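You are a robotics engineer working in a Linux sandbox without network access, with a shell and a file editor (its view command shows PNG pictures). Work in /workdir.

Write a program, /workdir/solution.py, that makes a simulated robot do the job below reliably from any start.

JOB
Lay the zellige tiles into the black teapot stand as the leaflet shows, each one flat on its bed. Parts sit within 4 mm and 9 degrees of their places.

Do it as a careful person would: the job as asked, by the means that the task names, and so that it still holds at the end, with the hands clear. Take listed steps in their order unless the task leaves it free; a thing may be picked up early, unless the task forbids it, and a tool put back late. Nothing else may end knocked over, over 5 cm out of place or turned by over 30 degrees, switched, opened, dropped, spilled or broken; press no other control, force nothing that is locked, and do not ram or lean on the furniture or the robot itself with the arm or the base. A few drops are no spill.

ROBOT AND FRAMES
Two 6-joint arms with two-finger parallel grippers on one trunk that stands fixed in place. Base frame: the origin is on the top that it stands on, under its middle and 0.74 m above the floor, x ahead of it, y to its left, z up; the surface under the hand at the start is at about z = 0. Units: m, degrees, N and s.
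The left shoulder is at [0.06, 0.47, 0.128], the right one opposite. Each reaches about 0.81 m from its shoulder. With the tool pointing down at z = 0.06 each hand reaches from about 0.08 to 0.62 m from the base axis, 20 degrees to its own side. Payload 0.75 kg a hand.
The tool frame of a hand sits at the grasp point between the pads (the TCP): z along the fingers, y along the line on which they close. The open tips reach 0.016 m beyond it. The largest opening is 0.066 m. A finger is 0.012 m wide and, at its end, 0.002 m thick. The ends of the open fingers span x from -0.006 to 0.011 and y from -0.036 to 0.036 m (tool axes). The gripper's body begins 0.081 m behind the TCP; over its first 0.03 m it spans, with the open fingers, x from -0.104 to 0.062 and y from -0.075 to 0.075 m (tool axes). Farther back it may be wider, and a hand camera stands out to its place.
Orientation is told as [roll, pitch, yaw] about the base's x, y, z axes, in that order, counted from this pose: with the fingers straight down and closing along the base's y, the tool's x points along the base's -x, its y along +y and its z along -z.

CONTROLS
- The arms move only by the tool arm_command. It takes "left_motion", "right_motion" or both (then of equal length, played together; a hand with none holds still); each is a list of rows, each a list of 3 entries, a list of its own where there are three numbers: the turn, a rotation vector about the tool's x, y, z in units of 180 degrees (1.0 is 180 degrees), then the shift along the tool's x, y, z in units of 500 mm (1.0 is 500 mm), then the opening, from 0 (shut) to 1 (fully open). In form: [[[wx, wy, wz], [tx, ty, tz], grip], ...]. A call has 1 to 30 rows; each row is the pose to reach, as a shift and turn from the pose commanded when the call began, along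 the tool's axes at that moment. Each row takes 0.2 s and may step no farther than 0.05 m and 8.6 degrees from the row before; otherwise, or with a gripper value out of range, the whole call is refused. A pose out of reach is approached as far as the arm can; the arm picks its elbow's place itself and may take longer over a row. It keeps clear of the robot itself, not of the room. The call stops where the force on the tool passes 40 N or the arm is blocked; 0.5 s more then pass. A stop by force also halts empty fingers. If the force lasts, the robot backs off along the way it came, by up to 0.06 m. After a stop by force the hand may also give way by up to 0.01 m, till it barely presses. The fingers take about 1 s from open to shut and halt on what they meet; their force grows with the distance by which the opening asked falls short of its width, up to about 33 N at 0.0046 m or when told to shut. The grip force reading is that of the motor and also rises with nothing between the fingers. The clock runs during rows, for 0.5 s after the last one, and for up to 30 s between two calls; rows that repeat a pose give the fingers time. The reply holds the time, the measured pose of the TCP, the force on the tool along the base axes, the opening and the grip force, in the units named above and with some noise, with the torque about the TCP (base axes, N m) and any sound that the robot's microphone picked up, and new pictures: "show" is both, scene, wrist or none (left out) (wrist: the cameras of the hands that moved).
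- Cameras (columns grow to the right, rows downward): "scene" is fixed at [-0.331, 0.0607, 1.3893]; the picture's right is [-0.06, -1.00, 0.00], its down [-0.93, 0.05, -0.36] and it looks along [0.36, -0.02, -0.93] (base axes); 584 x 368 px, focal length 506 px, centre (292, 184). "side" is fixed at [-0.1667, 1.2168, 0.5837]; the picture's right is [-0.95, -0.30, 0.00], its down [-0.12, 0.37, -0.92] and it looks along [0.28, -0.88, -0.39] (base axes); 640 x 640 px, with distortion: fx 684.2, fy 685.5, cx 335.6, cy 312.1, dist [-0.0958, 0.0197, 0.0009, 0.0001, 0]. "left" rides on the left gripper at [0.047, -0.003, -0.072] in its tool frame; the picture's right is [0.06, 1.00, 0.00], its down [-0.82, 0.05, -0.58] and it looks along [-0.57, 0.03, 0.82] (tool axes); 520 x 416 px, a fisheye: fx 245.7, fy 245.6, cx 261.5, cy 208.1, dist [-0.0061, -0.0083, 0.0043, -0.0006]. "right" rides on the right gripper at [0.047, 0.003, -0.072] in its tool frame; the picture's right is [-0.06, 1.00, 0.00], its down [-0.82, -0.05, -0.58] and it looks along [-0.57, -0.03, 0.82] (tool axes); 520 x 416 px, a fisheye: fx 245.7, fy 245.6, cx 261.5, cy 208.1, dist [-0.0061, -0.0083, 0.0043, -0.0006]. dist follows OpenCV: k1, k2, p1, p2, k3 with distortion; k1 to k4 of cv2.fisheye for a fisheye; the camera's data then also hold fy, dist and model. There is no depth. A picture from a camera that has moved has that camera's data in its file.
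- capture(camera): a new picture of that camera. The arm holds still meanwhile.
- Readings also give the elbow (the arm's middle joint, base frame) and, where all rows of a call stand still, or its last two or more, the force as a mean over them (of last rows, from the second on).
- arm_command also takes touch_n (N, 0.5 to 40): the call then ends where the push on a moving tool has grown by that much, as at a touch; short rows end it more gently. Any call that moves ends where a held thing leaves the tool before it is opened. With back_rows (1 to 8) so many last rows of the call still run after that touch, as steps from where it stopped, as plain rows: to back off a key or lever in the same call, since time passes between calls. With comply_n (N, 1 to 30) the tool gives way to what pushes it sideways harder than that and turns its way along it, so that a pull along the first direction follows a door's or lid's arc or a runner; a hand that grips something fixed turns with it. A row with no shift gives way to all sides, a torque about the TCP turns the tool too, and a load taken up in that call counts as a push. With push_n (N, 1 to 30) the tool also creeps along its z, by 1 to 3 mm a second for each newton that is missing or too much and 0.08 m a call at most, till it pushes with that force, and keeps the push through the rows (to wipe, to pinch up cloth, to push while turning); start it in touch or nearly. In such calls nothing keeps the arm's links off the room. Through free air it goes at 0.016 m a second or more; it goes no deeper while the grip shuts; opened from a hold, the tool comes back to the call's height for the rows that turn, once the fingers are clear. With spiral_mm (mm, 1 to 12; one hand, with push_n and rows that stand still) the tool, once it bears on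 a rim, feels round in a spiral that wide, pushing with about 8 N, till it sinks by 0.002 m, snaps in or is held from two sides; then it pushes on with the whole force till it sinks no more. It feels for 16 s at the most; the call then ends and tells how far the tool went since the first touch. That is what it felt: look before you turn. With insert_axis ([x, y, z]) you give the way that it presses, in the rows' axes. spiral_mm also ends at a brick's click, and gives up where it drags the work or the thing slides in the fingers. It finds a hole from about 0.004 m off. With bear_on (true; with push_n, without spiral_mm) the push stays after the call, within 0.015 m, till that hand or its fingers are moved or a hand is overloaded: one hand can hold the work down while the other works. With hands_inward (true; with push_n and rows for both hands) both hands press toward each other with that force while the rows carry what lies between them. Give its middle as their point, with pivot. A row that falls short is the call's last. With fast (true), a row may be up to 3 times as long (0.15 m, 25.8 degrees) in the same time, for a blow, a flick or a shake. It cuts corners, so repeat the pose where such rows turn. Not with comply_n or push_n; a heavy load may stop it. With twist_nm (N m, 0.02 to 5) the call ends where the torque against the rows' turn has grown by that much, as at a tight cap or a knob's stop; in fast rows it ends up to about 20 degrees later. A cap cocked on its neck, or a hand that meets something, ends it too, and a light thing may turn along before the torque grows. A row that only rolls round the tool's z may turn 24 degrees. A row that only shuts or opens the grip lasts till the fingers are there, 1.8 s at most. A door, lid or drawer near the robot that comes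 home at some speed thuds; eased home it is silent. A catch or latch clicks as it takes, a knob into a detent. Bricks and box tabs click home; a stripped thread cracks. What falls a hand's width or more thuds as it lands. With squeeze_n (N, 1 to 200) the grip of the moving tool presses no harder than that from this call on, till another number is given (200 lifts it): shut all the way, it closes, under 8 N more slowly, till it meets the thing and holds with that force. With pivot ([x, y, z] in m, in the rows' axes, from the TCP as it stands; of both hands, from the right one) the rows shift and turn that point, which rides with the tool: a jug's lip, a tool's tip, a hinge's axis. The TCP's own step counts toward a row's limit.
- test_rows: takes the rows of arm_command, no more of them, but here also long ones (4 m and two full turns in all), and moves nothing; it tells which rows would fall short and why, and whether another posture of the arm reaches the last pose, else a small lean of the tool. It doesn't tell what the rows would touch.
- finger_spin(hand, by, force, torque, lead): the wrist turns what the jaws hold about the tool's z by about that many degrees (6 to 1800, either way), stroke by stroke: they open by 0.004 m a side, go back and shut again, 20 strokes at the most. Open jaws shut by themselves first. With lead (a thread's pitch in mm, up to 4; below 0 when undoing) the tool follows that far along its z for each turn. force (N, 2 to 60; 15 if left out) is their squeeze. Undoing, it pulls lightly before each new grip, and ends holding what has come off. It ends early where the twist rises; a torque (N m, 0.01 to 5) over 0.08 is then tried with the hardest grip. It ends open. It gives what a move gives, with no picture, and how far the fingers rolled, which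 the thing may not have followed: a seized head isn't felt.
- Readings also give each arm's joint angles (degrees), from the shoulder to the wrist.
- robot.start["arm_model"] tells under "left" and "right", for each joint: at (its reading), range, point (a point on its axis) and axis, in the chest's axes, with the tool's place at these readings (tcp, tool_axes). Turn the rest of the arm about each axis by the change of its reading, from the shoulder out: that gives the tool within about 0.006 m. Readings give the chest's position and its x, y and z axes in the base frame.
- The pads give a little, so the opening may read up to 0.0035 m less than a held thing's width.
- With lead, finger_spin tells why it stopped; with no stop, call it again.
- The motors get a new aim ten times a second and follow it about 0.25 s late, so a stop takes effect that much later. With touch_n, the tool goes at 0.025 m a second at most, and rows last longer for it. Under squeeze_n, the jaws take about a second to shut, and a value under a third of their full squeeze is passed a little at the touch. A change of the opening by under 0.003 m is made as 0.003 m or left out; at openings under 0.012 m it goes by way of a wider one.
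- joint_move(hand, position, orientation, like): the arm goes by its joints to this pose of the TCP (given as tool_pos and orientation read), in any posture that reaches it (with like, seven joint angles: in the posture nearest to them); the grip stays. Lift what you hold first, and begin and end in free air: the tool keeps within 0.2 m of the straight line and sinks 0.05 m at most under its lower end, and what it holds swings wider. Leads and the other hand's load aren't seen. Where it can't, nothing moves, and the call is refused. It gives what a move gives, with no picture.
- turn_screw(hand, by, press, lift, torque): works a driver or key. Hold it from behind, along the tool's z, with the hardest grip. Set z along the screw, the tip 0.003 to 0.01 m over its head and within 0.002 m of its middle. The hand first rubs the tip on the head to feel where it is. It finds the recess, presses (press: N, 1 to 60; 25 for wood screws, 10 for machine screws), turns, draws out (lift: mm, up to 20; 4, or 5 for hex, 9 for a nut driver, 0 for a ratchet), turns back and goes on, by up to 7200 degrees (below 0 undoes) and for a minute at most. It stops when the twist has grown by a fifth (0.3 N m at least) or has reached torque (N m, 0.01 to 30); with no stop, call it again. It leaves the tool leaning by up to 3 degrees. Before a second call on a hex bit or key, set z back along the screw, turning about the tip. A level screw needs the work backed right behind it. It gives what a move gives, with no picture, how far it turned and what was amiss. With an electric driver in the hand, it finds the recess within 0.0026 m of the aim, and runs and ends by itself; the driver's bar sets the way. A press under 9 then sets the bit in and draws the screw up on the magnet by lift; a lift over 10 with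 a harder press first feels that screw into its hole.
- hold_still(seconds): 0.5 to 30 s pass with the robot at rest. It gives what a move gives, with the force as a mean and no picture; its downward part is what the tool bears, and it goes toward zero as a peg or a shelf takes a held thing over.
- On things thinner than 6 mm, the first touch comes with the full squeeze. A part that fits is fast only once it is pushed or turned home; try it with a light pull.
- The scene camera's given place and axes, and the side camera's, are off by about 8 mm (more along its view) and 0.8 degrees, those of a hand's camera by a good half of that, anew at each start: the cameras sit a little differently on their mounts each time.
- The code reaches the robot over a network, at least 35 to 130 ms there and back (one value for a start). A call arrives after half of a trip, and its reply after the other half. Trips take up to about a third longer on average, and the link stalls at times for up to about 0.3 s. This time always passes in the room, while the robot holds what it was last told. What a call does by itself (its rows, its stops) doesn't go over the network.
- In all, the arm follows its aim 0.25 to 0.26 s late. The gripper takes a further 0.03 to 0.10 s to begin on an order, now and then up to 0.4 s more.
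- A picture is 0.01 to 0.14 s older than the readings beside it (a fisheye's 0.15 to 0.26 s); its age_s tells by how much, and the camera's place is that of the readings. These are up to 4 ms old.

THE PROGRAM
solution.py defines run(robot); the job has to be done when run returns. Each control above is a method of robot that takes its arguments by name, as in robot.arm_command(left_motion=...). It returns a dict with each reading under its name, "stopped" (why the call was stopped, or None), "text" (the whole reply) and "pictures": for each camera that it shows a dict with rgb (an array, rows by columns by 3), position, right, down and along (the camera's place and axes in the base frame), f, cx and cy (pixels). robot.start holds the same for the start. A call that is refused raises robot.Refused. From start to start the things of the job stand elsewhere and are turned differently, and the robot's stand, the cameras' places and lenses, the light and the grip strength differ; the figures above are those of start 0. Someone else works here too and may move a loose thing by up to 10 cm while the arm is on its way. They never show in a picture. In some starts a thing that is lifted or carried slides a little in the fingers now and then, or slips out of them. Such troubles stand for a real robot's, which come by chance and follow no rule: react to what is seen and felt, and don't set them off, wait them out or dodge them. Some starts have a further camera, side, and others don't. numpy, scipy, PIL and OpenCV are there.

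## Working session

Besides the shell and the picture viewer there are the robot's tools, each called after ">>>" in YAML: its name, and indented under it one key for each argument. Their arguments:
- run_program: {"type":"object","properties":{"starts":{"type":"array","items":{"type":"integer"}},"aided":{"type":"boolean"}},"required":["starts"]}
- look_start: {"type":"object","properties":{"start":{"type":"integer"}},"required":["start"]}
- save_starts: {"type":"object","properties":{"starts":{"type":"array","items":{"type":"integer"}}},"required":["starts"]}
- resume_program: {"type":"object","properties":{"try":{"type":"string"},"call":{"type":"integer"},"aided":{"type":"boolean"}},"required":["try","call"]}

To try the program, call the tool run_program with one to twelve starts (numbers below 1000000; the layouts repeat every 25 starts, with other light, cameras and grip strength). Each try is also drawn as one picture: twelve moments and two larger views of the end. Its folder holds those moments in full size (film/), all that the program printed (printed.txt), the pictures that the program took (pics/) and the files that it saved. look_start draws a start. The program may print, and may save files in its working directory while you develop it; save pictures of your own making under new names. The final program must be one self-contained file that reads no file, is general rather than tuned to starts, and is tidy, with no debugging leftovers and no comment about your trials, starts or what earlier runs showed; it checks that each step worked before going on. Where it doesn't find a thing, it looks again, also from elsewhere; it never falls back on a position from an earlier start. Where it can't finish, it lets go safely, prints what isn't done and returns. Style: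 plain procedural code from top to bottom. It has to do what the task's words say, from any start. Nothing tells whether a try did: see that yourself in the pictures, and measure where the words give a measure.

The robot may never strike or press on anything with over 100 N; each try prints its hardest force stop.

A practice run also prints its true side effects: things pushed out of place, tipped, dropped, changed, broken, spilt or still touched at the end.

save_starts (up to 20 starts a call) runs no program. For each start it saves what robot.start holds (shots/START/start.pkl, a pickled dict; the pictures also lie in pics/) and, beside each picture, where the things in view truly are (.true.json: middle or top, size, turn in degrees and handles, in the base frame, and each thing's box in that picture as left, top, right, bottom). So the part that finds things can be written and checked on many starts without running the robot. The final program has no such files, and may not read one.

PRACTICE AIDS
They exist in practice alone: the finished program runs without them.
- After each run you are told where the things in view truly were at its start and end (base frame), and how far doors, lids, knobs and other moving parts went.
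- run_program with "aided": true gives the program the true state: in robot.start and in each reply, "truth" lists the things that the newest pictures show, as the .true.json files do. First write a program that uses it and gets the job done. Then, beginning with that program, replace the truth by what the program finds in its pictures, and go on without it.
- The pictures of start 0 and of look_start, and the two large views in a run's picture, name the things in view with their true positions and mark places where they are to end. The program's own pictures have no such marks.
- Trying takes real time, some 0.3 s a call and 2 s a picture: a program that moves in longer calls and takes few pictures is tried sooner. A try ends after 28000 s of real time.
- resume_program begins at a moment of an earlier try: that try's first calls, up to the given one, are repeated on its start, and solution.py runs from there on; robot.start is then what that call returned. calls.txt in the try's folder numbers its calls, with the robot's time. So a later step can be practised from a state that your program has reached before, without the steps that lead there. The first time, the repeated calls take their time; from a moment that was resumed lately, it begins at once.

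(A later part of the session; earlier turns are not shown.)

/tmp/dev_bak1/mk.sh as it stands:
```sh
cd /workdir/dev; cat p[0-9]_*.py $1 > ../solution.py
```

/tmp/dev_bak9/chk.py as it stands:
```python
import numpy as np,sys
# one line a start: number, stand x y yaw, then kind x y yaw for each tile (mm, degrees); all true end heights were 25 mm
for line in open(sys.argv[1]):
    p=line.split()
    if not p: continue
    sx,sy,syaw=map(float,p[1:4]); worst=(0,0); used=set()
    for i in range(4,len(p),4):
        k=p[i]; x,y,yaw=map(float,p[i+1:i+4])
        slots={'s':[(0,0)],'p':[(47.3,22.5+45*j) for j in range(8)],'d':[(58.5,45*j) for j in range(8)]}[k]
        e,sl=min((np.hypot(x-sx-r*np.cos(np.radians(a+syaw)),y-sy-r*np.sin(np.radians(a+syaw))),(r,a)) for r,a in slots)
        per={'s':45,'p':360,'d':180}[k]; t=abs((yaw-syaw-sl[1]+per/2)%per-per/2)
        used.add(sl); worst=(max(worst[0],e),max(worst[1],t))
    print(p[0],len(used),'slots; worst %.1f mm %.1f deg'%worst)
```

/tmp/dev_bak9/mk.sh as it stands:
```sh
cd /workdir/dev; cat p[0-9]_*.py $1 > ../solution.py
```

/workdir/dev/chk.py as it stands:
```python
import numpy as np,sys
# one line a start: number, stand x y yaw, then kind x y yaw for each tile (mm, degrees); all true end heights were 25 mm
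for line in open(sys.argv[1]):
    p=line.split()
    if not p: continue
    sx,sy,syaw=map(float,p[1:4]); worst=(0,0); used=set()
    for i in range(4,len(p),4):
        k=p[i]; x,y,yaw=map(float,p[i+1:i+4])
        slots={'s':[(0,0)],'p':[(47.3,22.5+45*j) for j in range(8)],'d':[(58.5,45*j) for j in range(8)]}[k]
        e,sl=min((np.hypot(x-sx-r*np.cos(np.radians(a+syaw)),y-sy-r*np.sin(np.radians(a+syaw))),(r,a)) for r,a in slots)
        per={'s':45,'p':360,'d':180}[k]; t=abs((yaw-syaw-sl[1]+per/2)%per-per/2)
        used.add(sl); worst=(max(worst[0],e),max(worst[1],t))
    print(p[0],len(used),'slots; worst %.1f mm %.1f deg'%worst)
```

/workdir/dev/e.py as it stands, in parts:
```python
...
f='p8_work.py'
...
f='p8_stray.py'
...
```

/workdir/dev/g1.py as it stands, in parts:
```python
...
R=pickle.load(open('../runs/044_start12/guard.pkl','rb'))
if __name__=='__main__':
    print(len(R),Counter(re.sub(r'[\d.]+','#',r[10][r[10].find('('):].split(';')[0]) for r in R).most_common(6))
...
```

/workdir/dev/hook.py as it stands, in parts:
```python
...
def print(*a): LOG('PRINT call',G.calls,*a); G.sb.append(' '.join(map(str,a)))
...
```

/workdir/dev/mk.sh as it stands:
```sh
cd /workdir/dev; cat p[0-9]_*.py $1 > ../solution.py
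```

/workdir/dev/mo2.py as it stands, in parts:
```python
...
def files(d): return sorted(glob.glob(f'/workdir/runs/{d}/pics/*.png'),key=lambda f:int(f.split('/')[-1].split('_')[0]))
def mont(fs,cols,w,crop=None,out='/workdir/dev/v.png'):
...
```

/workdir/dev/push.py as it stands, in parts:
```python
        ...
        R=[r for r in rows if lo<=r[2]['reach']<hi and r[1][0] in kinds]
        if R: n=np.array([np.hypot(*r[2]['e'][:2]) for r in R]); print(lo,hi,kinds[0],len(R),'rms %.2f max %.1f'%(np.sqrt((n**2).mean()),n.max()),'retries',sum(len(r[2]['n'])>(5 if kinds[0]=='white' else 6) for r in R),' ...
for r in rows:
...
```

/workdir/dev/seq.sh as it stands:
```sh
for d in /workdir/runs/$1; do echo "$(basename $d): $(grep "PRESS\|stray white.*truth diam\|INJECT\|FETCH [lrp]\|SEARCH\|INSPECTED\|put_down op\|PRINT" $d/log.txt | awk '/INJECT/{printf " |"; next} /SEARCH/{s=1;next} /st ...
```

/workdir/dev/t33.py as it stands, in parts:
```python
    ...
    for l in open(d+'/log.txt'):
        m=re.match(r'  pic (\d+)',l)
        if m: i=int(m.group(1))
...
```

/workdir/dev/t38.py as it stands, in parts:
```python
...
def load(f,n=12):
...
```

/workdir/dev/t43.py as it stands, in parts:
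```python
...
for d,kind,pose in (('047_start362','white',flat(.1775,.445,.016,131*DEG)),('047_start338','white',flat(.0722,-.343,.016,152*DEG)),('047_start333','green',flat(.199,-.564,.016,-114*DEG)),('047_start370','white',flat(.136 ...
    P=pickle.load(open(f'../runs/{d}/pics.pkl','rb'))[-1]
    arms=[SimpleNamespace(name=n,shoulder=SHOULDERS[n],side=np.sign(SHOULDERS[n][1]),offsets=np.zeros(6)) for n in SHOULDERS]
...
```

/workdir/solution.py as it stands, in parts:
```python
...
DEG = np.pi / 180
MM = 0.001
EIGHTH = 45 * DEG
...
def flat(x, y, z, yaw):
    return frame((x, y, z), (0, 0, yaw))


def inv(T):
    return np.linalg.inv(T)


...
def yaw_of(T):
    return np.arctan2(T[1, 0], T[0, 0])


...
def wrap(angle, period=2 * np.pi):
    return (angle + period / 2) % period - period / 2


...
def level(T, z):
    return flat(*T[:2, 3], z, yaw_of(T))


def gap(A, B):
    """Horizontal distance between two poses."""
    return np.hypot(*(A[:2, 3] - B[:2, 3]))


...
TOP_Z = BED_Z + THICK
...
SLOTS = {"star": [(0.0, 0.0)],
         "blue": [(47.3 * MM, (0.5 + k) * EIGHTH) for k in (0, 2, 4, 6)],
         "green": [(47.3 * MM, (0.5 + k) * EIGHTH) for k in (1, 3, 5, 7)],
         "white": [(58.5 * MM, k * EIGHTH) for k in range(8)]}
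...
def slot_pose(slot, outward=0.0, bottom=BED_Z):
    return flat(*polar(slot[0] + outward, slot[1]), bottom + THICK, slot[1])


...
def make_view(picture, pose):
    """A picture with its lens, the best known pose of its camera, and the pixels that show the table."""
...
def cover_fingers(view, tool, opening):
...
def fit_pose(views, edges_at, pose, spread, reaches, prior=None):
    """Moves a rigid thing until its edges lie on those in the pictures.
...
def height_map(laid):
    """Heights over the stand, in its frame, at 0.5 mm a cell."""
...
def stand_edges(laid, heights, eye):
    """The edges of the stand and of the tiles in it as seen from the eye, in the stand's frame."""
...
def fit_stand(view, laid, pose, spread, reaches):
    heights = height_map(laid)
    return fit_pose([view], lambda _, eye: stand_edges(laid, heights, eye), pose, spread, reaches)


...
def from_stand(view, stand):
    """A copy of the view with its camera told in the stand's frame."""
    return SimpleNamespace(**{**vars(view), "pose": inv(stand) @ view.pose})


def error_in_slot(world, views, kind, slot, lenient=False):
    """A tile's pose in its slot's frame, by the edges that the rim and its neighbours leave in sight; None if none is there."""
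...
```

```bash
cd /workdir/dev; cat > t44.py <<'E'
import sys,pickle,glob,re; sys.path.insert(0,'/workdir')
import solution as S
from solution import *
from multiprocessing import Pool
np.set_printoptions(precision=1,suppress=True,linewidth=200)
def mk(P):
    p=dict(P['pic']); p['rgb']=cv2.imdecode(p['rgb'],1)
    v=make_view(p,P['tool']@P['mount']); cover_fingers(v,P['tool'],P['opening']); return v
def truth(Ps):
    T={}
    for P in Ps:
        for t in P['truth'] or []: T[t['name']+str(np.round(np.array(t['centre'][:2])*200))]=t
    st=[t for t in T.values() if 'stand' in t['name']][0]; w=Ps[-1]['stand']
    Sx=flat(*st['centre'][:2],0,yaw_of(w)+wrap(st['yaw']*DEG-yaw_of(w),EIGHTH)); out={}
    for t in T.values():
        if 'tile' not in t['name']: continue
        Pp=inv(Sx)@flat(*t['centre'],t['yaw']*DEG)
        if np.hypot(*Pp[:2,3])>0.12: continue
        k={'star':'star','peta':'blue','diam':'white'}[t['name'][:4]]
        sl=min(SLOTS[k]+(SLOTS['green'] if k=='blue' else []),key=lambda s:gap(slot_pose(s),Pp))
        out[sl]=Pp[:2,3]-slot_pose(sl)[:2,3]
    return out
def own(view,laid,pose,spread,reaches,w):
    heights=height_map(laid)
    def ed(_,eye):
        e=stand_edges([],heights,eye)
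        return e
    return fit_pose([view],ed,pose,spread,reaches)
def job(a):
    d,idx=a
    PP=pickle.load(open(d+'/pics.pkl','rb')); res=[]
    for i3 in idx:
        Ps=[PP[i] for i in i3]
        if not Ps[-1]['truth']: continue
        tr=truth(Ps); w=SimpleNamespace(laid=Ps[-1]['laid']); laid=list(w.laid.values())
        V=[mk(P) for P in Ps]
        F=[fit_stand(v,laid,Ps[-1]['stand'],[10*MM]*3+[2*DEG]*3,(9,6,4,2.5,1.5)) for v in V]
        def meas(poses):
            vs=[from_stand(v,p) for v,p in zip(V,poses)]
            return {s:(lambda e:None if e is None else slot_pose(s)@e)(error_in_slot(w,vs,k,s)) for s,(k,_) in w.laid.items()}
        out={}
        out['A']=meas([f.pose for f in F])
        B=[own(v,laid,f.pose,[3*MM]*3+[1*DEG]*3,(4,2.5,1.5),0) for v,f in zip(V,F)]
        out['B']=meas([f.pose for f in B])
        cur=[f.pose for f in F]; m=out['A']
        for it in range(2):
            l2=[(k,level(m[s],TOP_Z) if m[s] is not None else p) for s,(k,p) in w.laid.items()]
            cur=[fit_stand(v,l2,p,[3*MM]*3+[1*DEG]*3,(4,2.5,1.5)).pose for v,p in zip(V,cur)]
            m=meas(cur); out['C%d'%it]=m
        res.append((d,i3,tr,{k:{s:None if p is None else p[:2,3]-slot_pose(s)[:2,3] for s,p in m.items()} for k,m in out.items()},[(f.share,f.count) for f in B]))
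    return res
jobs=[]
for d in sorted(glob.glob('/workdir/runs/0[345]*')):
    try: L=open(d+'/log.txt').read().split('\n')
    except: continue
    if int(d.split('/')[-1][:3])<39: continue
    pics=[];idx=[]
    for l in L:
        m=re.match(r'  pic (\d+)',l)
        if m: pics.append(int(m[1]))
        if re.match(r'INSPECTED \d+ s',l): idx.append(pics[-3:])
    if idx: jobs.append((d,idx[-3:]))
if __name__=='__main__':
    with Pool(8) as p: R=sum(p.map(job,jobs),[])
    pickle.dump(R,open('t44.pkl','wb'))
    for k in R[0][3]:
        E=[];Mn=[];none=0;X=[]
        for d,i3,tr,out,_ in R:
            e=[(out[k][s]-tr[s]) for s in out[k] if s in tr and out[k][s] is not None]; none+=sum(v is None for v in out[k].values())
            X+=[(np.linalg.norm(tr[s]),np.linalg.norm(out[k][s])) for s in out[k] if s in tr and out[k][s] is not None]
            E+=e; Mn.append(np.mean(e,0))
        E=np.array(E)*1e3;Mn=np.array(Mn)*1e3;X=np.array(X)*1e3
        print(k,len(R),'rms %.2f'%np.sqrt((E**2).sum(1).mean()),'common rms %.2f max %.2f'%(np.sqrt((Mn**2).sum(1).mean()),np.linalg.norm(Mn,axis=1).max()),'none',none)
        print('   true>3.5:',X[X[:,0]>3.5].T.round(1).tolist(),'\n   meas>3:',X[X[:,1]>3].T.round(1).tolist())
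E
nproc; time python t44.py
```

```text
2
A 53 rms 0.96 common rms 0.75 max 1.66 none 2
   true>3.5: [[4.0, 3.6, 4.9, 3.7, 3.7, 3.7, 3.9, 3.9, 4.2, 4.1, 4.1, 4.1, 3.7, 3.7, 4.1, 3.7, 4.0, 4.0, 4.1], [3.7, 3.3, 5.0, 2.8, 2.1, 2.5, 2.6, 3.7, 3.5, 2.9, 2.9, 3.0, 3.0, 3.6, 3.0, 4.0, 1.6, 1.7, 2.1]] 
   meas>3: [[2.5, 2.5, 4.0, 3.6, 3.4, 3.1, 4.9, 3.9, 4.2, 3.7, 4.1, 3.7, 3.1], [3.0, 3.1, 3.7, 3.3, 3.0, 3.6, 5.0, 3.7, 3.5, 3.6, 3.0, 4.0, 3.2]]
B 53 rms 0.91 common rms 0.56 max 1.02 none 31
   true>3.5: [[4.0, 3.6, 4.9, 3.7, 3.7, 3.7, 3.9, 3.9, 4.2, 4.1, 4.1, 4.1, 3.7, 3.7, 3.7, 4.0, 4.1], [3.8, 3.4, 5.0, 3.1, 3.2, 3.5, 2.9, 3.5, 3.8, 3.3, 3.3, 3.4, 3.2, 2.3, 2.5, 2.2, 2.3]] 
   meas>3: [[2.8, 2.8, 4.0, 3.6, 3.4, 3.1, 4.9, 3.7, 3.7, 2.8, 3.7, 2.8, 3.9, 4.2, 4.1, 3.1, 4.1, 4.1, 3.7, 3.4, 3.4, 3.1, 3.4], [3.1, 3.2, 3.8, 3.4, 3.1, 3.6, 5.0, 3.1, 3.2, 3.1, 3.5, 3.1, 3.5, 3.8, 3.3, 3.2, 3.3, 3.4, 3.2, 3.5, 3.2, 3.1, 3.1]]
C0 53 rms 0.94 common rms 0.74 max 1.64 none 1
   true>3.5: [[4.0, 3.6, 4.9, 3.7, 3.7, 3.7, 3.9, 3.9, 4.2, 4.1, 4.1, 4.1, 3.7, 3.7, 4.1, 3.7, 4.0, 4.0, 4.1], [3.8, 3.4, 4.9, 2.8, 2.2, 2.3, 2.8, 3.8, 3.5, 3.0, 3.0, 3.1, 3.1, 3.4, 3.3, 3.7, 1.7, 1.8, 2.1]] 
   meas>3: [[4.0, 3.6, 3.4, 3.1, 4.9, 3.9, 4.2, 4.1, 3.7, 3.7, 4.1, 3.7, 3.1, 3.1], [3.8, 3.4, 3.1, 3.5, 4.9, 3.8, 3.5, 3.1, 3.1, 3.4, 3.3, 3.7, 3.2, 3.0]]
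C1 53 rms 0.94 common rms 0.74 max 1.66 none 1
   true>3.5: [[4.0, 3.6, 4.9, 3.7, 3.7, 3.7, 3.9, 3.9, 4.2, 4.1, 4.1, 4.1, 3.7, 3.7, 4.1, 3.7, 4.0, 4.0, 4.1], [3.8, 3.4, 5.0, 2.9, 2.2, 2.3, 2.8, 3.9, 3.5, 3.0, 3.0, 3.2, 3.1, 3.3, 3.4, 3.7, 1.7, 1.8, 2.1]] 
   meas>3: [[2.8, 4.0, 3.6, 3.4, 3.1, 4.9, 3.9, 4.2, 4.1, 3.7, 3.7, 4.1, 3.7, 3.1, 3.1], [3.0, 3.8, 3.4, 3.1, 3.5, 5.0, 3.9, 3.5, 3.2, 3.1, 3.3, 3.4, 3.7, 3.2, 3.0]]
real	1m9.651s
user	2m12.088s
sys	0m1.926s
```

```bash
cd /workdir/dev; sh mk.sh; python lint.py 130; grep -c "dev hooks\|inject" /workdir/solution.py; cp /workdir/solution.py /tmp/cand_v4.py
```

```text
UNUSED run
1842 lines
0
```

>>> run_program:
  starts: [387,388,395,383,375,376,378,380,381,382,384,385]

```text
start 387: the program ran to its end; ended at 1001 s after 686 calls; force stops 0; side effects: none; picture: runs/051_start387/film.png
truly, at the start (base frame, m): teapot stand middle [0.312, 0.076, 0.013], turned -86.0 degrees; star tile middle [0.156, -0.103, 0.008], turned 27.0 degrees; petal tile middle [0.346, 0.284, 0.008], turned 179.0 degrees; diamond tile middle [0.181, 0.446, 0.008], turned -49.0 degrees; diamond tile middle [0.509, 0.353, 0.008], turned 170.0 degrees; petal tile middle [0.442, 0.564, 0.008], turned 88.0 degrees; diamond tile middle [0.349, -0.093, 0.008], turned -68.0 degrees; diamond tile middle [0.517, -0.199, 0.008], turned -155.0 degrees; diamond tile middle [0.417, 0.323, 0.008], turned 6.0 degrees; petal tile middle [0.09, -0.258, 0.008], turned -113.0 degrees; diamond tile middle [0.308, 0.603, 0.008], turned 75.0 degrees; petal tile middle [0.291, 0.367, 0.008], turned -116.0 degrees; diamond tile middle [0.509, -0.256, 0.008], turned 165.0 degrees; diamond tile middle [0.12, 0.088, 0.008], turned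 -164.0 degrees; petal tile middle [0.239, -0.339, 0.008], turned 130.0 degrees; petal tile middle [0.318, -0.456, 0.008], turned 36.0 degrees
truly, at the end (base frame, m): teapot stand middle [0.312, 0.076, 0.013], turned -86.0 degrees; star tile middle [0.312, 0.075, 0.025], turned -177.0 degrees; petal tile middle [0.291, 0.117, 0.025], turned 116.0 degrees; diamond tile middle [0.35, 0.12, 0.025], turned -131.0 degrees; diamond tile middle [0.37, 0.079, 0.025], turned 5.0 degrees; petal tile middle [0.357, 0.06, 0.025], turned -19.0 degrees; diamond tile middle [0.253, 0.07, 0.025], turned 4.0 degrees; diamond tile middle [0.357, 0.038, 0.025], turned -41.0 degrees; diamond tile middle [0.307, 0.134, 0.025], turned -86.0 degrees; petal tile middle [0.327, 0.121, 0.025], turned 72.0 degrees; diamond tile middle [0.268, 0.115, 0.025], turned -42.0 degrees; petal tile middle [0.333, 0.034, 0.025], turned -63.0 degrees; diamond tile middle [0.275, 0.034, 0.025], turned -131.0 degrees; diamond tile middle [0.317, 0.018, 0.025], turned -86.0 degrees; petal tile middle [0.297, 0.03, 0.025], turned -109.0 degrees; petal tile middle [0.27, 0.055, 0.025], turned -154.0 degrees
Setback: the left arm did not get there: out of reach.
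All tiles are laid and seated.

start 388: the program ran to its end; ended at 995 s after 663 calls; force stops 0; side effects: none; picture: runs/051_start388/film.png
truly, at the start (base frame, m): teapot stand middle [0.333, -0.002, 0.013], turned -73.0 degrees; star tile middle [0.142, 0.1, 0.008], turned 68.0 degrees; petal tile middle [0.247, 0.256, 0.008], turned -106.0 degrees; diamond tile middle [0.152, 0.306, 0.008], turned 28.0 degrees; diamond tile middle [0.324, 0.256, 0.008], turned 13.0 degrees; petal tile middle [0.076, 0.18, 0.008], turned -164.0 degrees; diamond tile middle [0.358, -0.35, 0.008], turned -107.0 degrees; diamond tile middle [0.079, -0.345, 0.008], turned 152.0 degrees; diamond tile middle [0.466, 0.225, 0.008], turned 27.0 degrees; petal tile middle [0.13, -0.003, 0.008], turned 107.0 degrees; diamond tile middle [0.184, 0.212, 0.008], turned 165.0 degrees; petal tile middle [0.548, 0.407, 0.008], turned 126.0 degrees; diamond tile middle [0.319, -0.184, 0.008], turned -174.0 degrees; diamond tile middle [0.194, -0.322, 0.008], turned -115.0 degrees; petal tile middle [0.3, -0.322, 0.008], turned -28.0 degrees; petal tile middle [0.226, -0.198, 0.008], turned -79.0 degrees
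truly, at the end (base frame, m): teapot stand middle [0.333, -0.002, 0.013], turned -73.0 degrees; star tile middle [0.334, -0.002, 0.025], turned 107.0 degrees; petal tile middle [0.371, 0.028, 0.025], turned 39.0 degrees; diamond tile middle [0.361, 0.05, 0.025], turned -118.0 degrees; diamond tile middle [0.283, 0.026, 0.025], turned -28.0 degrees; petal tile middle [0.286, 0.003, 0.025], turned 175.0 degrees; diamond tile middle [0.306, -0.054, 0.025], turned -117.0 degrees; diamond tile middle [0.386, -0.03, 0.025], turned -31.0 degrees; diamond tile middle [0.388, 0.014, 0.025], turned 16.0 degrees; petal tile middle [0.337, 0.045, 0.025], turned 85.0 degrees; diamond tile middle [0.317, 0.053, 0.025], turned 108.0 degrees; petal tile middle [0.305, 0.035, 0.025], turned 129.0 degrees; diamond tile middle [0.279, -0.02, 0.025], turned -162.0 degrees; diamond tile middle [0.351, -0.059, 0.025], turned -74.0 degrees; petal tile middle [0.327, -0.05, 0.025], turned -96.0 degrees; petal tile middle [0.297, -0.032, 0.025], turned -140.0 degrees
Setback: the right arm has no clear way.
Setback: the white tile is not where it was.
All tiles are laid and seated.

start 395: the program ran to its end; ended at 961 s after 671 calls; force stops 0; side effects: none; picture: runs/051_start395/film.png
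truly, at the start (base frame, m): teapot stand middle [0.226, -0.092, 0.013], turned -89.0 degrees; star tile middle [0.34, -0.257, 0.008], turned 158.0 degrees; petal tile middle [0.291, 0.229, 0.008], turned -112.0 degrees; diamond tile middle [0.241, 0.117, 0.008], turned -92.0 degrees; diamond tile middle [0.136, 0.364, 0.008], turned -20.0 degrees; petal tile middle [0.313, 0.093, 0.008], turned -100.0 degrees; diamond tile middle [0.46, -0.278, 0.008], turned -81.0 degrees; diamond tile middle [0.29, -0.416, 0.008], turned -108.0 degrees; diamond tile middle [0.411, 0.385, 0.008], turned -46.0 degrees; petal tile middle [0.4, -0.447, 0.008], turned -39.0 degrees; diamond tile middle [0.15, 0.05, 0.008], turned -150.0 degrees; petal tile middle [0.199, 0.222, 0.008], turned -148.0 degrees; diamond tile middle [0.397, -0.127, 0.008], turned -32.0 degrees; diamond tile middle [0.286, -0.358, 0.008], turned 8.0 degrees; petal tile middle [0.124, -0.353, 0.008], turned 60.0 degrees; petal tile middle [0.33, -0.491, 0.008], turned 152.0 degrees
truly, at the end (base frame, m): teapot stand middle [0.226, -0.092, 0.013], turned -89.0 degrees; star tile middle [0.226, -0.092, 0.025], turned -179.0 degrees; petal tile middle [0.245, -0.136, 0.025], turned -67.0 degrees; diamond tile middle [0.185, -0.051, 0.025], turned -45.0 degrees; diamond tile middle [0.269, -0.133, 0.025], turned 136.0 degrees; petal tile middle [0.209, -0.136, 0.025], turned -112.0 degrees; diamond tile middle [0.167, -0.095, 0.025], turned 1.0 degrees; diamond tile middle [0.227, -0.151, 0.025], turned -89.0 degrees; diamond tile middle [0.225, -0.033, 0.025], turned -89.0 degrees; petal tile middle [0.244, -0.048, 0.025], turned 68.0 degrees; diamond tile middle [0.266, -0.051, 0.025], turned -134.0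 degrees; petal tile middle [0.207, -0.048, 0.025], turned 113.0 degrees; diamond tile middle [0.186, -0.134, 0.025], turned 46.0 degrees; diamond tile middle [0.285, -0.091, 0.025], turned 1.0 degrees; petal tile middle [0.269, -0.109, 0.025], turned -21.0 degrees; petal tile middle [0.183, -0.111, 0.025], turned -157.0 degrees
All tiles are laid and seated.

start 383: the program ran to its end; ended at 921 s after 639 calls; force stops 0; side effects: none; picture: runs/051_start383/film.png
truly, at the start (base frame, m): teapot stand middle [0.285, -0.1, 0.013], turned -90.0 degrees; star tile middle [0.232, -0.443, 0.008], turned 175.0 degrees; petal tile middle [0.062, 0.247, 0.008], turned 136.0 degrees; diamond tile middle [0.34, 0.104, 0.008], turned 173.0 degrees; diamond tile middle [0.262, -0.278, 0.008], turned 58.0 degrees; petal tile middle [0.225, 0.084, 0.008], turned 174.0 degrees; diamond tile middle [0.195, -0.332, 0.008], turned -97.0 degrees; diamond tile middle [0.476, -0.484, 0.008], turned -172.0 degrees; diamond tile middle [0.475, 0.162, 0.008], turned -101.0 degrees; petal tile middle [0.191, -0.565, 0.008], turned -114.0 degrees; diamond tile middle [0.284, 0.165, 0.008], turned -76.0 degrees; petal tile middle [0.189, 0.149, 0.008], turned -168.0 degrees; diamond tile middle [0.245, -0.349, 0.008], turned 98.0 degrees; diamond tile middle [0.041, -0.321, 0.008], turned -82.0 degrees; petal tile middle [0.442, -0.268, 0.008], turned -152.0 degrees; petal tile middle [0.435, -0.326, 0.008], turned -172.0 degrees
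truly, at the end (base frame, m): teapot stand middle [0.285, -0.1, 0.013], turned -90.0 degrees; star tile middle [0.285, -0.1, 0.025], turned -90.0 degrees; petal tile middle [0.267, -0.057, 0.025], turned 114.0 degrees; diamond tile middle [0.226, -0.099, 0.025], turned 179.0 degrees; diamond tile middle [0.284, -0.041, 0.025], turned 90.0 degrees; petal tile middle [0.243, -0.08, 0.025], turned 156.0 degrees; diamond tile middle [0.285, -0.158, 0.025], turned -90.0 degrees; diamond tile middle [0.244, -0.142, 0.025], turned -136.0 degrees; diamond tile middle [0.326, -0.143, 0.025], turned -45.0 degrees; petal tile middle [0.328, -0.118, 0.025], turned -24.0 degrees; diamond tile middle [0.243, -0.057, 0.025], turned -45.0 degrees; petal tile middle [0.303, -0.142, 0.025], turned -65.0 degrees; diamond tile middle [0.326, -0.059, 0.025], turned 45.0 degrees; diamond tile middle [0.343, -0.099, 0.025], turned -180.0 degrees; petal tile middle [0.268, -0.143, 0.025], turned -113.0 degrees; petal tile middle [0.328, -0.083, 0.025], turned 23.0 degrees
Setback: the blue tile is not where it was.
Setback: the right arm has no clear way.
All tiles are laid and seated.

start 375: the program ran to its end; ended at 842 s after 593 calls; force stops 0; side effects: none; picture: runs/051_start375/film.png
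truly, at the start (base frame, m): teapot stand middle [0.285, 0.0, 0.013], turned -90.0 degrees; star tile middle [0.438, -0.079, 0.008], turned -84.0 degrees; petal tile middle [0.34, 0.157, 0.008], turned 12.0 degrees; diamond tile middle [0.329, 0.442, 0.008], turned -155.0 degrees; diamond tile middle [0.04, 0.104, 0.008], turned 96.0 degrees; petal tile middle [0.236, 0.193, 0.008], turned 141.0 degrees; diamond tile middle [0.433, -0.165, 0.008], turned 39.0 degrees; diamond tile middle [0.35, -0.266, 0.008], turned 125.0 degrees; diamond tile middle [0.477, 0.372, 0.008], turned -34.0 degrees; petal tile middle [0.294, -0.392, 0.008], turned 74.0 degrees; diamond tile middle [0.429, 0.135, 0.008], turned -133.0 degrees; petal tile middle [0.404, 0.241, 0.008], turned 132.0 degrees; diamond tile middle [0.138, -0.066, 0.008], turned 19.0 degrees; diamond tile middle [0.387, -0.335, 0.008], turned 129.0 degrees; petal tile middle [0.162, -0.373, 0.008], turned -113.0 degrees; petal tile middle [0.152, -0.313, 0.008], turned -15.0 degrees
truly, at the end (base frame, m): teapot stand middle [0.285, 0.0, 0.013], turned -90.0 degrees; star tile middle [0.285, -0.001, 0.025], turned -90.0 degrees; petal tile middle [0.33, 0.018, 0.025], turned 23.0 degrees; diamond tile middle [0.245, 0.041, 0.025], turned 135.0 degrees; diamond tile middle [0.327, -0.042, 0.025], turned -44.0 degrees; petal tile middle [0.3, 0.043, 0.025], turned 70.0 degrees; diamond tile middle [0.343, 0.0, 0.025], turned 1.0 degrees; diamond tile middle [0.285, -0.058, 0.025], turned 90.0 degrees; diamond tile middle [0.326, 0.041, 0.025], turned -134.0 degrees; petal tile middle [0.328, -0.017, 0.025], turned -22.0 degrees; diamond tile middle [0.227, 0.0, 0.025], turned 180.0 degrees; petal tile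 middle [0.267, 0.043, 0.025], turned 112.0 degrees; diamond tile middle [0.283, 0.058, 0.025], turned 90.0 degrees; diamond tile middle [0.244, -0.041, 0.025], turned -137.0 degrees; petal tile middle [0.267, -0.043, 0.025], turned -113.0 degrees; petal tile middle [0.241, -0.019, 0.025], turned -158.0 degrees
All tiles are laid and seated.

start 376: the program ran to its end; ended at 904 s after 628 calls; force stops 0; side effects: none; picture: runs/051_start376/film.png
truly, at the start (base frame, m): teapot stand middle [0.29, -0.036, 0.013], turned -86.0 degrees; star tile middle [0.108, -0.058, 0.008], turned 139.0 degrees; petal tile middle [0.2, 0.226, 0.008], turned -172.0 degrees; diamond tile middle [0.384, 0.498, 0.008], turned -40.0 degrees; diamond tile middle [0.238, 0.445, 0.008], turned 57.0 degrees; petal tile middle [0.404, 0.144, 0.008], turned 86.0 degrees; diamond tile middle [0.421, -0.266, 0.008], turned 13.0 degrees; diamond tile middle [0.312, -0.335, 0.008], turned -171.0 degrees; diamond tile middle [0.333, 0.143, 0.008], turned 5.0 degrees; petal tile middle [0.225, -0.282, 0.008], turned 123.0 degrees; diamond tile middle [0.218, 0.159, 0.008], turned -11.0 degrees; petal tile middle [0.35, 0.277, 0.008], turned 117.0 degrees; diamond tile middle [0.14, -0.277, 0.008], turned 19.0 degrees; diamond tile middle [0.339, -0.27, 0.008], turned -37.0 degrees; petal tile middle [0.435, -0.343, 0.008], turned -32.0 degrees; petal tile middle [0.452, -0.472, 0.008], turned 176.0 degrees
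truly, at the end (base frame, m): teapot stand middle [0.29, -0.036, 0.013], turned -86.0 degrees; star tile middle [0.29, -0.035, 0.025], turned 93.0 degrees; petal tile middle [0.27, 0.007, 0.025], turned 116.0 degrees; diamond tile middle [0.335, -0.075, 0.025], turned -42.0 degrees; diamond tile middle [0.247, 0.005, 0.025], turned -40.0 degrees; petal tile middle [0.245, -0.02, 0.025], turned 160.0 degrees; diamond tile middle [0.349, -0.032, 0.025], turned 2.0 degrees; diamond tile middle [0.253, -0.078, 0.025], turned -133.0 degrees; diamond tile middle [0.232, -0.038, 0.025], turned 3.0 degrees; petal tile middle [0.335, -0.051, 0.025], turned -19.0 degrees; diamond tile middle [0.287, 0.023, 0.025], turned -87.0 degrees; petal tile middle [0.31, -0.077, 0.025], turned -62.0 degrees; diamond tile middle [0.294, -0.094, 0.025], turned 93.0 degrees; diamond tile middle [0.33, 0.008, 0.025], turned 47.0 degrees; petal tile middle [0.304, 0.009, 0.025], turned 71.0 degrees; petal tile middle [0.248, -0.056, 0.025], turned -154.0 degrees
Setback: the blue tile is not where it was.
All tiles are laid and seated.

start 378: the program ran to its end; ended at 930 s after 634 calls; force stops 0; side effects: none; picture: runs/051_start378/film.png
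truly, at the start (base frame, m): teapot stand middle [0.33, 0.022, 0.013], turned -159.0 degrees; star tile middle [0.134, -0.244, 0.008], turned -1.0 degrees; petal tile middle [0.097, 0.136, 0.008], turned 89.0 degrees; diamond tile middle [0.395, 0.253, 0.008], turned 109.0 degrees; diamond tile middle [0.369, 0.421, 0.008], turned -130.0 degrees; petal tile middle [0.457, 0.256, 0.008], turned -156.0 degrees; diamond tile middle [0.443, -0.306, 0.008], turned 67.0 degrees; diamond tile middle [0.152, -0.083, 0.008], turned -15.0 degrees; diamond tile middle [0.231, 0.22, 0.008], turned 94.0 degrees; petal tile middle [0.186, -0.165, 0.008], turned -176.0 degrees; diamond tile middle [0.374, 0.495, 0.008], turned -122.0 degrees; petal tile middle [0.265, 0.35, 0.008], turned 81.0 degrees; diamond tile middle [0.446, -0.149, 0.008], turned 19.0 degrees; diamond tile middle [0.403, -0.475, 0.008], turned 144.0 degrees; petal tile middle [0.52, -0.206, 0.008], turned 40.0 degrees; petal tile middle [0.219, -0.286, 0.008], turned 36.0 degrees
truly, at the end (base frame, m): teapot stand middle [0.33, 0.022, 0.013], turned -159.0 degrees; star tile middle [0.329, 0.022, 0.025], turned -113.0 degrees; petal tile middle [0.362, 0.054, 0.025], turned 44.0 degrees; diamond tile middle [0.354, 0.075, 0.025], turned 66.0 degrees; diamond tile middle [0.384, 0.043, 0.025], turned -159.0 degrees; petal tile middle [0.331, 0.07, 0.025], turned 89.0 degrees; diamond tile middle [0.305, -0.031, 0.025], turned 66.0 degrees; diamond tile middle [0.351, -0.032, 0.025], turned -70.0 degrees; diamond tile middle [0.309, 0.076, 0.025], turned 111.0 degrees; petal tile middle [0.329, -0.025, 0.025], turned -92.0 degrees; diamond tile middle [0.276, 0.048, 0.025], turned 156.0 degrees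; petal tile middle [0.298, 0.056, 0.025], turned 134.0 degrees; diamond tile middle [0.383, -0.002, 0.025], turned -25.0 degrees; diamond tile middle [0.276, 0.001, 0.025], turned -159.0 degrees; petal tile middle [0.376, 0.022, 0.025], turned -1.0 degrees; petal tile middle [0.363, -0.013, 0.025], turned -47.0 degrees
Setback: the white tile is not where it was.
All tiles are laid and seated.

start 380: the program ran to its end; ended at 1105 s after 746 calls; force stops 0; side effects: none; picture: runs/051_start380/film.png
truly, at the start (base frame, m): teapot stand middle [0.257, 0.133, 0.013], turned -86.0 degrees; star tile middle [0.047, -0.268, 0.008], turned 65.0 degrees; petal tile middle [0.358, 0.598, 0.008], turned 150.0 degrees; diamond tile middle [0.403, -0.022, 0.008], turned 164.0 degrees; diamond tile middle [0.414, 0.196, 0.008], turned 89.0 degrees; petal tile middle [0.061, 0.132, 0.008], turned 64.0 degrees; diamond tile middle [0.369, -0.178, 0.008], turned 62.0 degrees; diamond tile middle [0.432, -0.279, 0.008], turned -172.0 degrees; diamond tile middle [0.162, 0.287, 0.008], turned -23.0 degrees; petal tile middle [0.176, -0.304, 0.008], turned 150.0 degrees; diamond tile middle [0.416, 0.117, 0.008], turned 2.0 degrees; petal tile middle [0.486, 0.519, 0.008], turned -44.0 degrees; diamond tile middle [0.445, -0.152, 0.008], turned -16.0 degrees; diamond tile middle [0.243, -0.163, 0.008], turned -130.0 degrees; petal tile middle [0.175, -0.048, 0.008], turned -87.0 degrees; petal tile middle [0.287, -0.082, 0.008], turned -85.0 degrees
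truly, at the end (base frame, m): teapot stand middle [0.257, 0.133, 0.013], turned -86.0 degrees; star tile middle [0.257, 0.133, 0.025], turned -87.0 degrees; petal tile middle [0.236, 0.175, 0.025], turned 117.0 degrees; diamond tile middle [0.315, 0.137, 0.025], turned -175.0 degrees; diamond tile middle [0.262, 0.074, 0.025], turned 94.0 degrees; petal tile middle [0.271, 0.177, 0.025], turned 71.0 degrees; diamond tile middle [0.253, 0.191, 0.025], turned 93.0 degrees; diamond tile middle [0.219, 0.088, 0.025], turned -131.0 degrees; diamond tile middle [0.214, 0.171, 0.025], turned -41.0 degrees; petal tile middle [0.245, 0.088, 0.025], turned -108.0 degrees; diamond tile middle [0.302, 0.094, 0.025], turned -40.0 degrees; petal tile middle [0.278, 0.091, 0.025], turned -64.0 degrees; diamond tile middle [0.199, 0.128, 0.025], turned -175.0 degrees; diamond tile middle [0.294, 0.177, 0.025], turned -130.0 degrees; petal tile middle [0.302, 0.118, 0.025], turned -19.0 degrees; petal tile middle [0.299, 0.154, 0.025], turned 27.0 degrees
Setback: the star tile is not where it was.
All tiles are laid and seated.

start 381: the program ran to its end; ended at 957 s after 645 calls; force stops 0; side effects: none; picture: runs/051_start381/film.png
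truly, at the start (base frame, m): teapot stand middle [0.29, -0.104, 0.013], turned -91.0 degrees; star tile middle [0.094, -0.18, 0.008], turned 38.0 degrees; petal tile middle [0.287, 0.292, 0.008], turned 104.0 degrees; diamond tile middle [0.116, 0.142, 0.008], turned 78.0 degrees; diamond tile middle [0.466, 0.291, 0.008], turned 115.0 degrees; petal tile middle [0.279, 0.095, 0.008], turned -85.0 degrees; diamond tile middle [0.262, -0.467, 0.008], turned -32.0 degrees; diamond tile middle [0.169, -0.265, 0.008], turned 139.0 degrees; diamond tile middle [0.445, -0.111, 0.008], turned 15.0 degrees; petal tile middle [0.441, -0.48, 0.008], turned -98.0 degrees; diamond tile middle [0.401, 0.187, 0.008], turned 172.0 degrees; petal tile middle [0.103, 0.327, 0.008], turned 108.0 degrees; diamond tile middle [0.354, -0.288, 0.008], turned 148.0 degrees; diamond tile middle [0.103, -0.313, 0.008], turned 94.0 degrees; petal tile middle [0.22, -0.585, 0.008], turned -58.0 degrees; petal tile middle [0.258, -0.32, 0.008], turned 127.0 degrees
truly, at the end (base frame, m): teapot stand middle [0.29, -0.104, 0.013], turned -91.0 degrees; star tile middle [0.29, -0.105, 0.025], turned 0.0 degrees; petal tile middle [0.272, -0.061, 0.025], turned 112.0 degrees; diamond tile middle [0.331, -0.145, 0.025], turned 133.0 degrees; diamond tile middle [0.249, -0.062, 0.025], turned -47.0 degrees; petal tile middle [0.246, -0.085, 0.025], turned 158.0 degrees; diamond tile middle [0.349, -0.104, 0.025], turned 0.0 degrees; diamond tile middle [0.29, -0.045, 0.025], turned 91.0 degrees; diamond tile middle [0.249, -0.145, 0.025], turned 47.0 degrees; petal tile middle [0.271, -0.147, 0.025], turned -113.0 degrees; diamond tile middle [0.231, -0.104, 0.025], turned -1.0 degrees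; petal tile middle [0.308, -0.147, 0.025], turned -68.0 degrees; diamond tile middle [0.332, -0.062, 0.025], turned -138.0 degrees; diamond tile middle [0.289, -0.161, 0.025], turned 89.0 degrees; petal tile middle [0.308, -0.059, 0.025], turned 67.0 degrees; petal tile middle [0.334, -0.087, 0.025], turned 22.0 degrees
All tiles are laid and seated.

start 382: the program ran to its end; ended at 905 s after 652 calls; force stops 0; side effects: none; picture: runs/051_start382/film.png
truly, at the start (base frame, m): teapot stand middle [0.274, 0.027, 0.013], turned -88.0 degrees; star tile middle [0.301, -0.396, 0.008], turned 147.0 degrees; petal tile middle [0.188, 0.413, 0.008], turned 57.0 degrees; diamond tile middle [0.453, 0.206, 0.008], turned 41.0 degrees; diamond tile middle [0.265, 0.321, 0.008], turned -21.0 degrees; petal tile middle [0.339, 0.53, 0.008], turned -111.0 degrees; diamond tile middle [0.276, -0.511, 0.008], turned -128.0 degrees; diamond tile middle [0.483, -0.413, 0.008], turned -27.0 degrees; diamond tile middle [0.456, 0.309, 0.008], turned -71.0 degrees; petal tile middle [0.199, -0.145, 0.008], turned -30.0 degrees; diamond tile middle [0.383, 0.269, 0.008], turned -134.0 degrees; petal tile middle [0.176, 0.265, 0.008], turned -137.0 degrees; diamond tile middle [0.435, -0.088, 0.008], turned -98.0 degrees; diamond tile middle [0.095, 0.05, 0.008], turned 115.0 degrees; petal tile middle [0.148, -0.326, 0.008], turned 173.0 degrees; petal tile middle [0.42, -0.443, 0.008], turned -85.0 degrees
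truly, at the end (base frame, m): teapot stand middle [0.274, 0.027, 0.013], turned -88.0 degrees; star tile middle [0.275, 0.027, 0.025], turned -178.0 degrees; petal tile middle [0.317, 0.047, 0.025], turned 25.0 degrees; diamond tile middle [0.314, 0.071, 0.025], turned 48.0 degrees; diamond tile middle [0.231, 0.066, 0.025], turned -43.0 degrees; petal tile middle [0.229, 0.044, 0.025], turned 160.0 degrees; diamond tile middle [0.276, -0.032, 0.025], turned -87.0 degrees; diamond tile middle [0.215, 0.024, 0.025], turned 2.0 degrees; diamond tile middle [0.272, 0.085, 0.025], turned -88.0 degrees; petal tile middle [0.258, -0.019, 0.025], turned -110.0 degrees; diamond tile middle [0.333, 0.03, 0.025], turned -177.0 degrees; petal tile middle [0.294, -0.017, 0.025], turned -65.0 degrees; diamond tile middle [0.236, -0.016, 0.025], turned -133.0 degrees; diamond tile middle [0.317, -0.013, 0.025], turned 136.0 degrees; petal tile middle [0.319, 0.011, 0.025], turned -19.0 degrees; petal tile middle [0.231, 0.006, 0.025], turned -156.0 degrees
All tiles are laid and seated.

start 384: the program ran to its end; ended at 989 s after 708 calls; force stops 0; side effects: none; picture: runs/051_start384/film.png
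truly, at the start (base frame, m): teapot stand middle [0.285, 0.1, 0.013], turned -90.0 degrees; star tile middle [0.144, -0.149, 0.008], turned 141.0 degrees; petal tile middle [0.378, 0.601, 0.008], turned -104.0 degrees; diamond tile middle [0.127, 0.161, 0.008], turned -41.0 degrees; diamond tile middle [0.308, 0.248, 0.008], turned -131.0 degrees; petal tile middle [0.387, 0.269, 0.008], turned -140.0 degrees; diamond tile middle [0.332, -0.364, 0.008], turned 164.0 degrees; diamond tile middle [0.464, 0.183, 0.008], turned -16.0 degrees; diamond tile middle [0.131, 0.303, 0.008], turned -56.0 degrees; petal tile middle [0.244, -0.087, 0.008], turned -118.0 degrees; diamond tile middle [0.565, 0.45, 0.008], turned -98.0 degrees; petal tile middle [0.417, 0.347, 0.008], turned -167.0 degrees; diamond tile middle [0.35, -0.046, 0.008], turned -9.0 degrees; diamond tile middle [0.26, -0.269, 0.008], turned 86.0 degrees; petal tile middle [0.087, -0.243, 0.008], turned 138.0 degrees; petal tile middle [0.333, -0.287, 0.008], turned -147.0 degrees
truly, at the end (base frame, m): teapot stand middle [0.285, 0.1, 0.013], turned -90.0 degrees; star tile middle [0.286, 0.1, 0.025], turned 136.0 degrees; petal tile middle [0.242, 0.082, 0.025], turned -157.0 degrees; diamond tile middle [0.328, 0.059, 0.025], turned -45.0 degrees; diamond tile middle [0.243, 0.143, 0.025], turned 135.0 degrees; petal tile middle [0.244, 0.12, 0.025], turned 156.0 degrees; diamond tile middle [0.285, 0.041, 0.025], turned -91.0 degrees; diamond tile middle [0.326, 0.143, 0.025], turned 43.0 degrees; diamond tile middle [0.285, 0.159, 0.025], turned -89.0 degrees; petal tile middle [0.267, 0.055, 0.025], turned -113.0 degrees; diamond tile middle [0.343, 0.101, 0.025], turned 179.0 degrees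; petal tile middle [0.267, 0.145, 0.025], turned 115.0 degrees; diamond tile middle [0.226, 0.1, 0.025], turned 1.0 degrees; diamond tile middle [0.244, 0.058, 0.025], turned 45.0 degrees; petal tile middle [0.303, 0.144, 0.025], turned 68.0 degrees; petal tile middle [0.328, 0.119, 0.025], turned 23.0 degrees
Setback: the white tile is not where it was.
All tiles are laid and seated.

start 385: the program ran to its end; ended at 1041 s after 700 calls; force stops 0; side effects: none; picture: runs/051_start385/film.png
truly, at the start (base frame, m): teapot stand middle [0.221, 0.127, 0.013], turned 112.0 degrees; star tile middle [0.183, -0.076, 0.008], turned -90.0 degrees; petal tile middle [0.306, 0.325, 0.008], turned -10.0 degrees; diamond tile middle [0.169, 0.557, 0.008], turned -177.0 degrees; diamond tile middle [0.091, 0.334, 0.008], turned -175.0 degrees; petal tile middle [0.328, 0.458, 0.008], turned 56.0 degrees; diamond tile middle [0.247, -0.182, 0.008], turned 30.0 degrees; diamond tile middle [0.321, -0.086, 0.008], turned -90.0 degrees; diamond tile middle [0.492, 0.484, 0.008], turned 80.0 degrees; petal tile middle [0.275, -0.263, 0.008], turned -27.0 degrees; diamond tile middle [0.191, 0.419, 0.008], turned -175.0 degrees; petal tile middle [0.265, 0.641, 0.008], turned 77.0 degrees; diamond tile middle [0.331, -0.206, 0.008], turned 169.0 degrees; diamond tile middle [0.184, -0.337, 0.008], turned -97.0 degrees; petal tile middle [0.397, 0.003, 0.008], turned -180.0 degrees; petal tile middle [0.11, -0.189, 0.008], turned -37.0 degrees
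truly, at the end (base frame, m): teapot stand middle [0.221, 0.127, 0.013], turned 112.0 degrees; star tile middle [0.222, 0.125, 0.025], turned -114.0 degrees; petal tile middle [0.255, 0.093, 0.025], turned -46.0 degrees; diamond tile middle [0.199, 0.182, 0.025], turned 112.0 degrees; diamond tile middle [0.274, 0.149, 0.025], turned -158.0 degrees; petal tile middle [0.268, 0.127, 0.025], turned 0.0 degrees; diamond tile middle [0.166, 0.105, 0.025], turned 22.0 degrees; diamond tile middle [0.243, 0.074, 0.025], turned 112.0 degrees; diamond tile middle [0.274, 0.106, 0.025], turned -23.0 degrees; petal tile middle [0.174, 0.128, 0.025], turned -179.0 degrees; diamond tile middle [0.167, 0.149, 0.025], turned 158.0 degrees; petal tile middle [0.189, 0.093, 0.025], turned -134.0 degrees; diamond tile middle [0.199, 0.073, 0.025], turned -113.0 degrees; diamond tile middle [0.244, 0.182, 0.025], turned 67.0 degrees; petal tile middle [0.221, 0.174, 0.025], turned 89.0 degrees; petal tile middle [0.189, 0.161, 0.025], turned 134.0 degrees
Setback: the left arm has no clear way.
All tiles are laid and seated.
```

```bash
cd /workdir/dev; cat > r51.txt <<'E'
387 312 76 -86 s 312 75 -177 p 291 117 116 d 350 120 -131 d 370 79 5 p 357 60 -19 d 253 70 4 d 357 38 -41 d 307 134 -86 p 327 121 72 d 268 115 -42 p 333 34 -63 d 275 34 -131 d 317 18 -86 p 297 30 -109 p 270 55 -154
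388 333 -2 -73 s 334 -2 107 p 371 28 39 d 361 50 -118 d 283 26 -28 p 286 3 175 d 306 -54 -117 d 386 -30 -31 d 388 14 16 p 337 45 85 d 317 53 108 p 305 35 129 d 279 -20 -162 d 351 -59 -74 p 327 -50 -96 p 297 -32 -140
395 226 -92 -89 s 226 -92 -179 p 245 -136 -67 d 185 -51 -45 d 269 -133 136 p 209 -136 -112 d 167 -95 1 d 227 -151 -89 d 225 -33 -89 p 244 -48 68 d 266 -51 -134 p 207 -48 113 d 186 -134 46 d 285 -91 1 p 269 -109 -21 p 183 -111 -157
383 285 -100 -90 s 285 -100 -90 p 267 -57 114 d 226 -99 179 d 284 -41 90 p 243 -80 156 d 285 -158 -90 d 244 -142 -136 d 326 -143 -45 p 328 -118 -24 d 243 -57 -45 p 303 -142 -65 d 326 -59 45 d 343 -99 -180 p 268 -143 -113 p 328 -83 23
375 285 0 -90 s 285 -1 -90 p 330 18 23 d 245 41 135 d 327 -42 -44 p 300 43 70 d 343 0 1 d 285 -58 90 d 326 41 -134 p 328 -17 -22 d 227 0 180 p 267 43 112 d 283 58 90 d 244 -41 -137 p 267 -43 -113 p 241 -19 -158
376 290 -36 -86 s 290 -35 93 p 270 7 116 d 335 -75 -42 d 247 5 -40 p 245 -20 160 d 349 -32 2 d 253 -78 -133 d 232 -38 3 p 335 -51 -19 d 287 23 -87 p 310 -77 -62 d 294 -94 93 d 330 8 47 p 304 9 71 p 248 -56 -154
378 330 22 -159 s 329 22 -113 p 362 54 44 d 354 75 66 d 384 43 -159 p 331 70 89 d 305 -31 66 d 351 -32 -70 d 309 76 111 p 329 -25 -92 d 276 48 156 p 298 56 134 d 383 -2 -25 d 276 1 -159 p 376 22 -1 p 363 -13 -47
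380 257 133 -86 s 257 133 -87 p 236 175 117 d 315 137 -175 d 262 74 94 p 271 177 71 d 253 191 93 d 219 88 -131 d 214 171 -41 p 245 88 -108 d 302 94 -40 p 278 91 -64 d 199 128 -175 d 294 177 -130 p 302 118 -19 p 299 154 27
381 290 -104 -91 s 290 -105 0 p 272 -61 112 d 331 -145 133 d 249 -62 -47 p 246 -85 158 d 349 -104 0 d 290 -45 91 d 249 -145 47 p 271 -147 -113 d 231 -104 -1 p 308 -147 -68 d 332 -62 -138 d 289 -161 89 p 308 -59 67 p 334 -87 22
382 274 27 -88 s 275 27 -178 p 317 47 25 d 314 71 48 d 231 66 -43 p 229 44 160 d 276 -32 -87 d 215 24 2 d 272 85 -88 p 258 -19 -110 d 333 30 -177 p 294 -17 -65 d 236 -16 -133 d 317 -13 136 p 319 11 -19 p 231 6 -156
384 285 100 -90 s 286 100 136 p 242 82 -157 d 328 59 -45 d 243 143 135 p 244 120 156 d 285 41 -91 d 326 143 43 d 285 159 -89 p 267 55 -113 d 343 101 179 p 267 145 115 d 226 100 1 d 244 58 45 p 303 144 68 p 328 119 23
385 221 127 112 s 222 125 -114 p 255 93 -46 d 199 182 112 d 274 149 -158 p 268 127 0 d 166 105 22 d 243 74 112 d 274 106 -23 p 174 128 -179 d 167 149 158 p 189 93 -134 d 199 73 -113 d 244 182 67 p 221 174 89 p 189 161 134
E
python chk.py r51.txt; cat mo2.py; ls ../runs/051_start387/film
```

```text
387 15 slots; worst 2.6 mm 1.0 deg
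388 15 slots; worst 2.1 mm 3.0 deg
395 15 slots; worst 2.0 mm 1.0 deg
383 15 slots; worst 2.5 mm 2.5 deg
375 15 slots; worst 3.2 mm 2.5 deg
376 15 slots; worst 2.9 mm 2.0 deg
378 15 slots; worst 2.4 mm 1.0 deg
380 15 slots; worst 3.0 mm 1.0 deg
381 15 slots; worst 1.8 mm 3.0 deg
382 15 slots; worst 1.9 mm 1.5 deg
384 15 slots; worst 3.3 mm 2.5 deg
385 15 slots; worst 2.2 mm 1.5 deg
import sys,glob
from PIL import Image, ImageDraw
def files(d): return sorted(glob.glob(f'/workdir/runs/{d}/pics/*.png'),key=lambda f:int(f.split('/')[-1].split('_')[0]))
def mont(fs,cols,w,crop=None,out='/workdir/dev/v.png'):
    ims=[]
    for f in fs:
        im=Image.open(f).convert('RGB')
        if crop and 'scene' not in f: im=im.crop(crop)
        im=im.resize((w,int(w*im.height/im.width)),Image.LANCZOS); ImageDraw.Draw(im).text((4,4),f.split('/')[3][-3:]+' '+f.split('/')[-1][:-4],fill=(255,255,0)); ims.append(im)
    h=max(i.height for i in ims); W=Image.new('RGB',(cols*w,-(-len(ims)//cols)*h))
    for i,im in enumerate(ims): W.paste(im,((i%cols)*w,(i//cols)*h))
    W.save(out)
def rng(d,a,b): return [f for f in files(d) if a<=int(f.split('/')[-1].split('_')[0])<=b]
00_0s.png
01_31s.png
02_68s.png
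03_121s.png
04_175s.png
05_246s.png
06_341s.png
07_472s.png
08_615s.png
09_758s.png
10_889s.png
11_1001s.png
```

```bash
cd /workdir/dev; python - <<'E'
from mo2 import *
ds=[d.split('/')[-1] for d in sorted(glob.glob('/workdir/runs/051_*'))]
mont([files(d)[-1] for d in ds],4,380,crop=(110,0,420,260))
E
```

```text
(no output)
```

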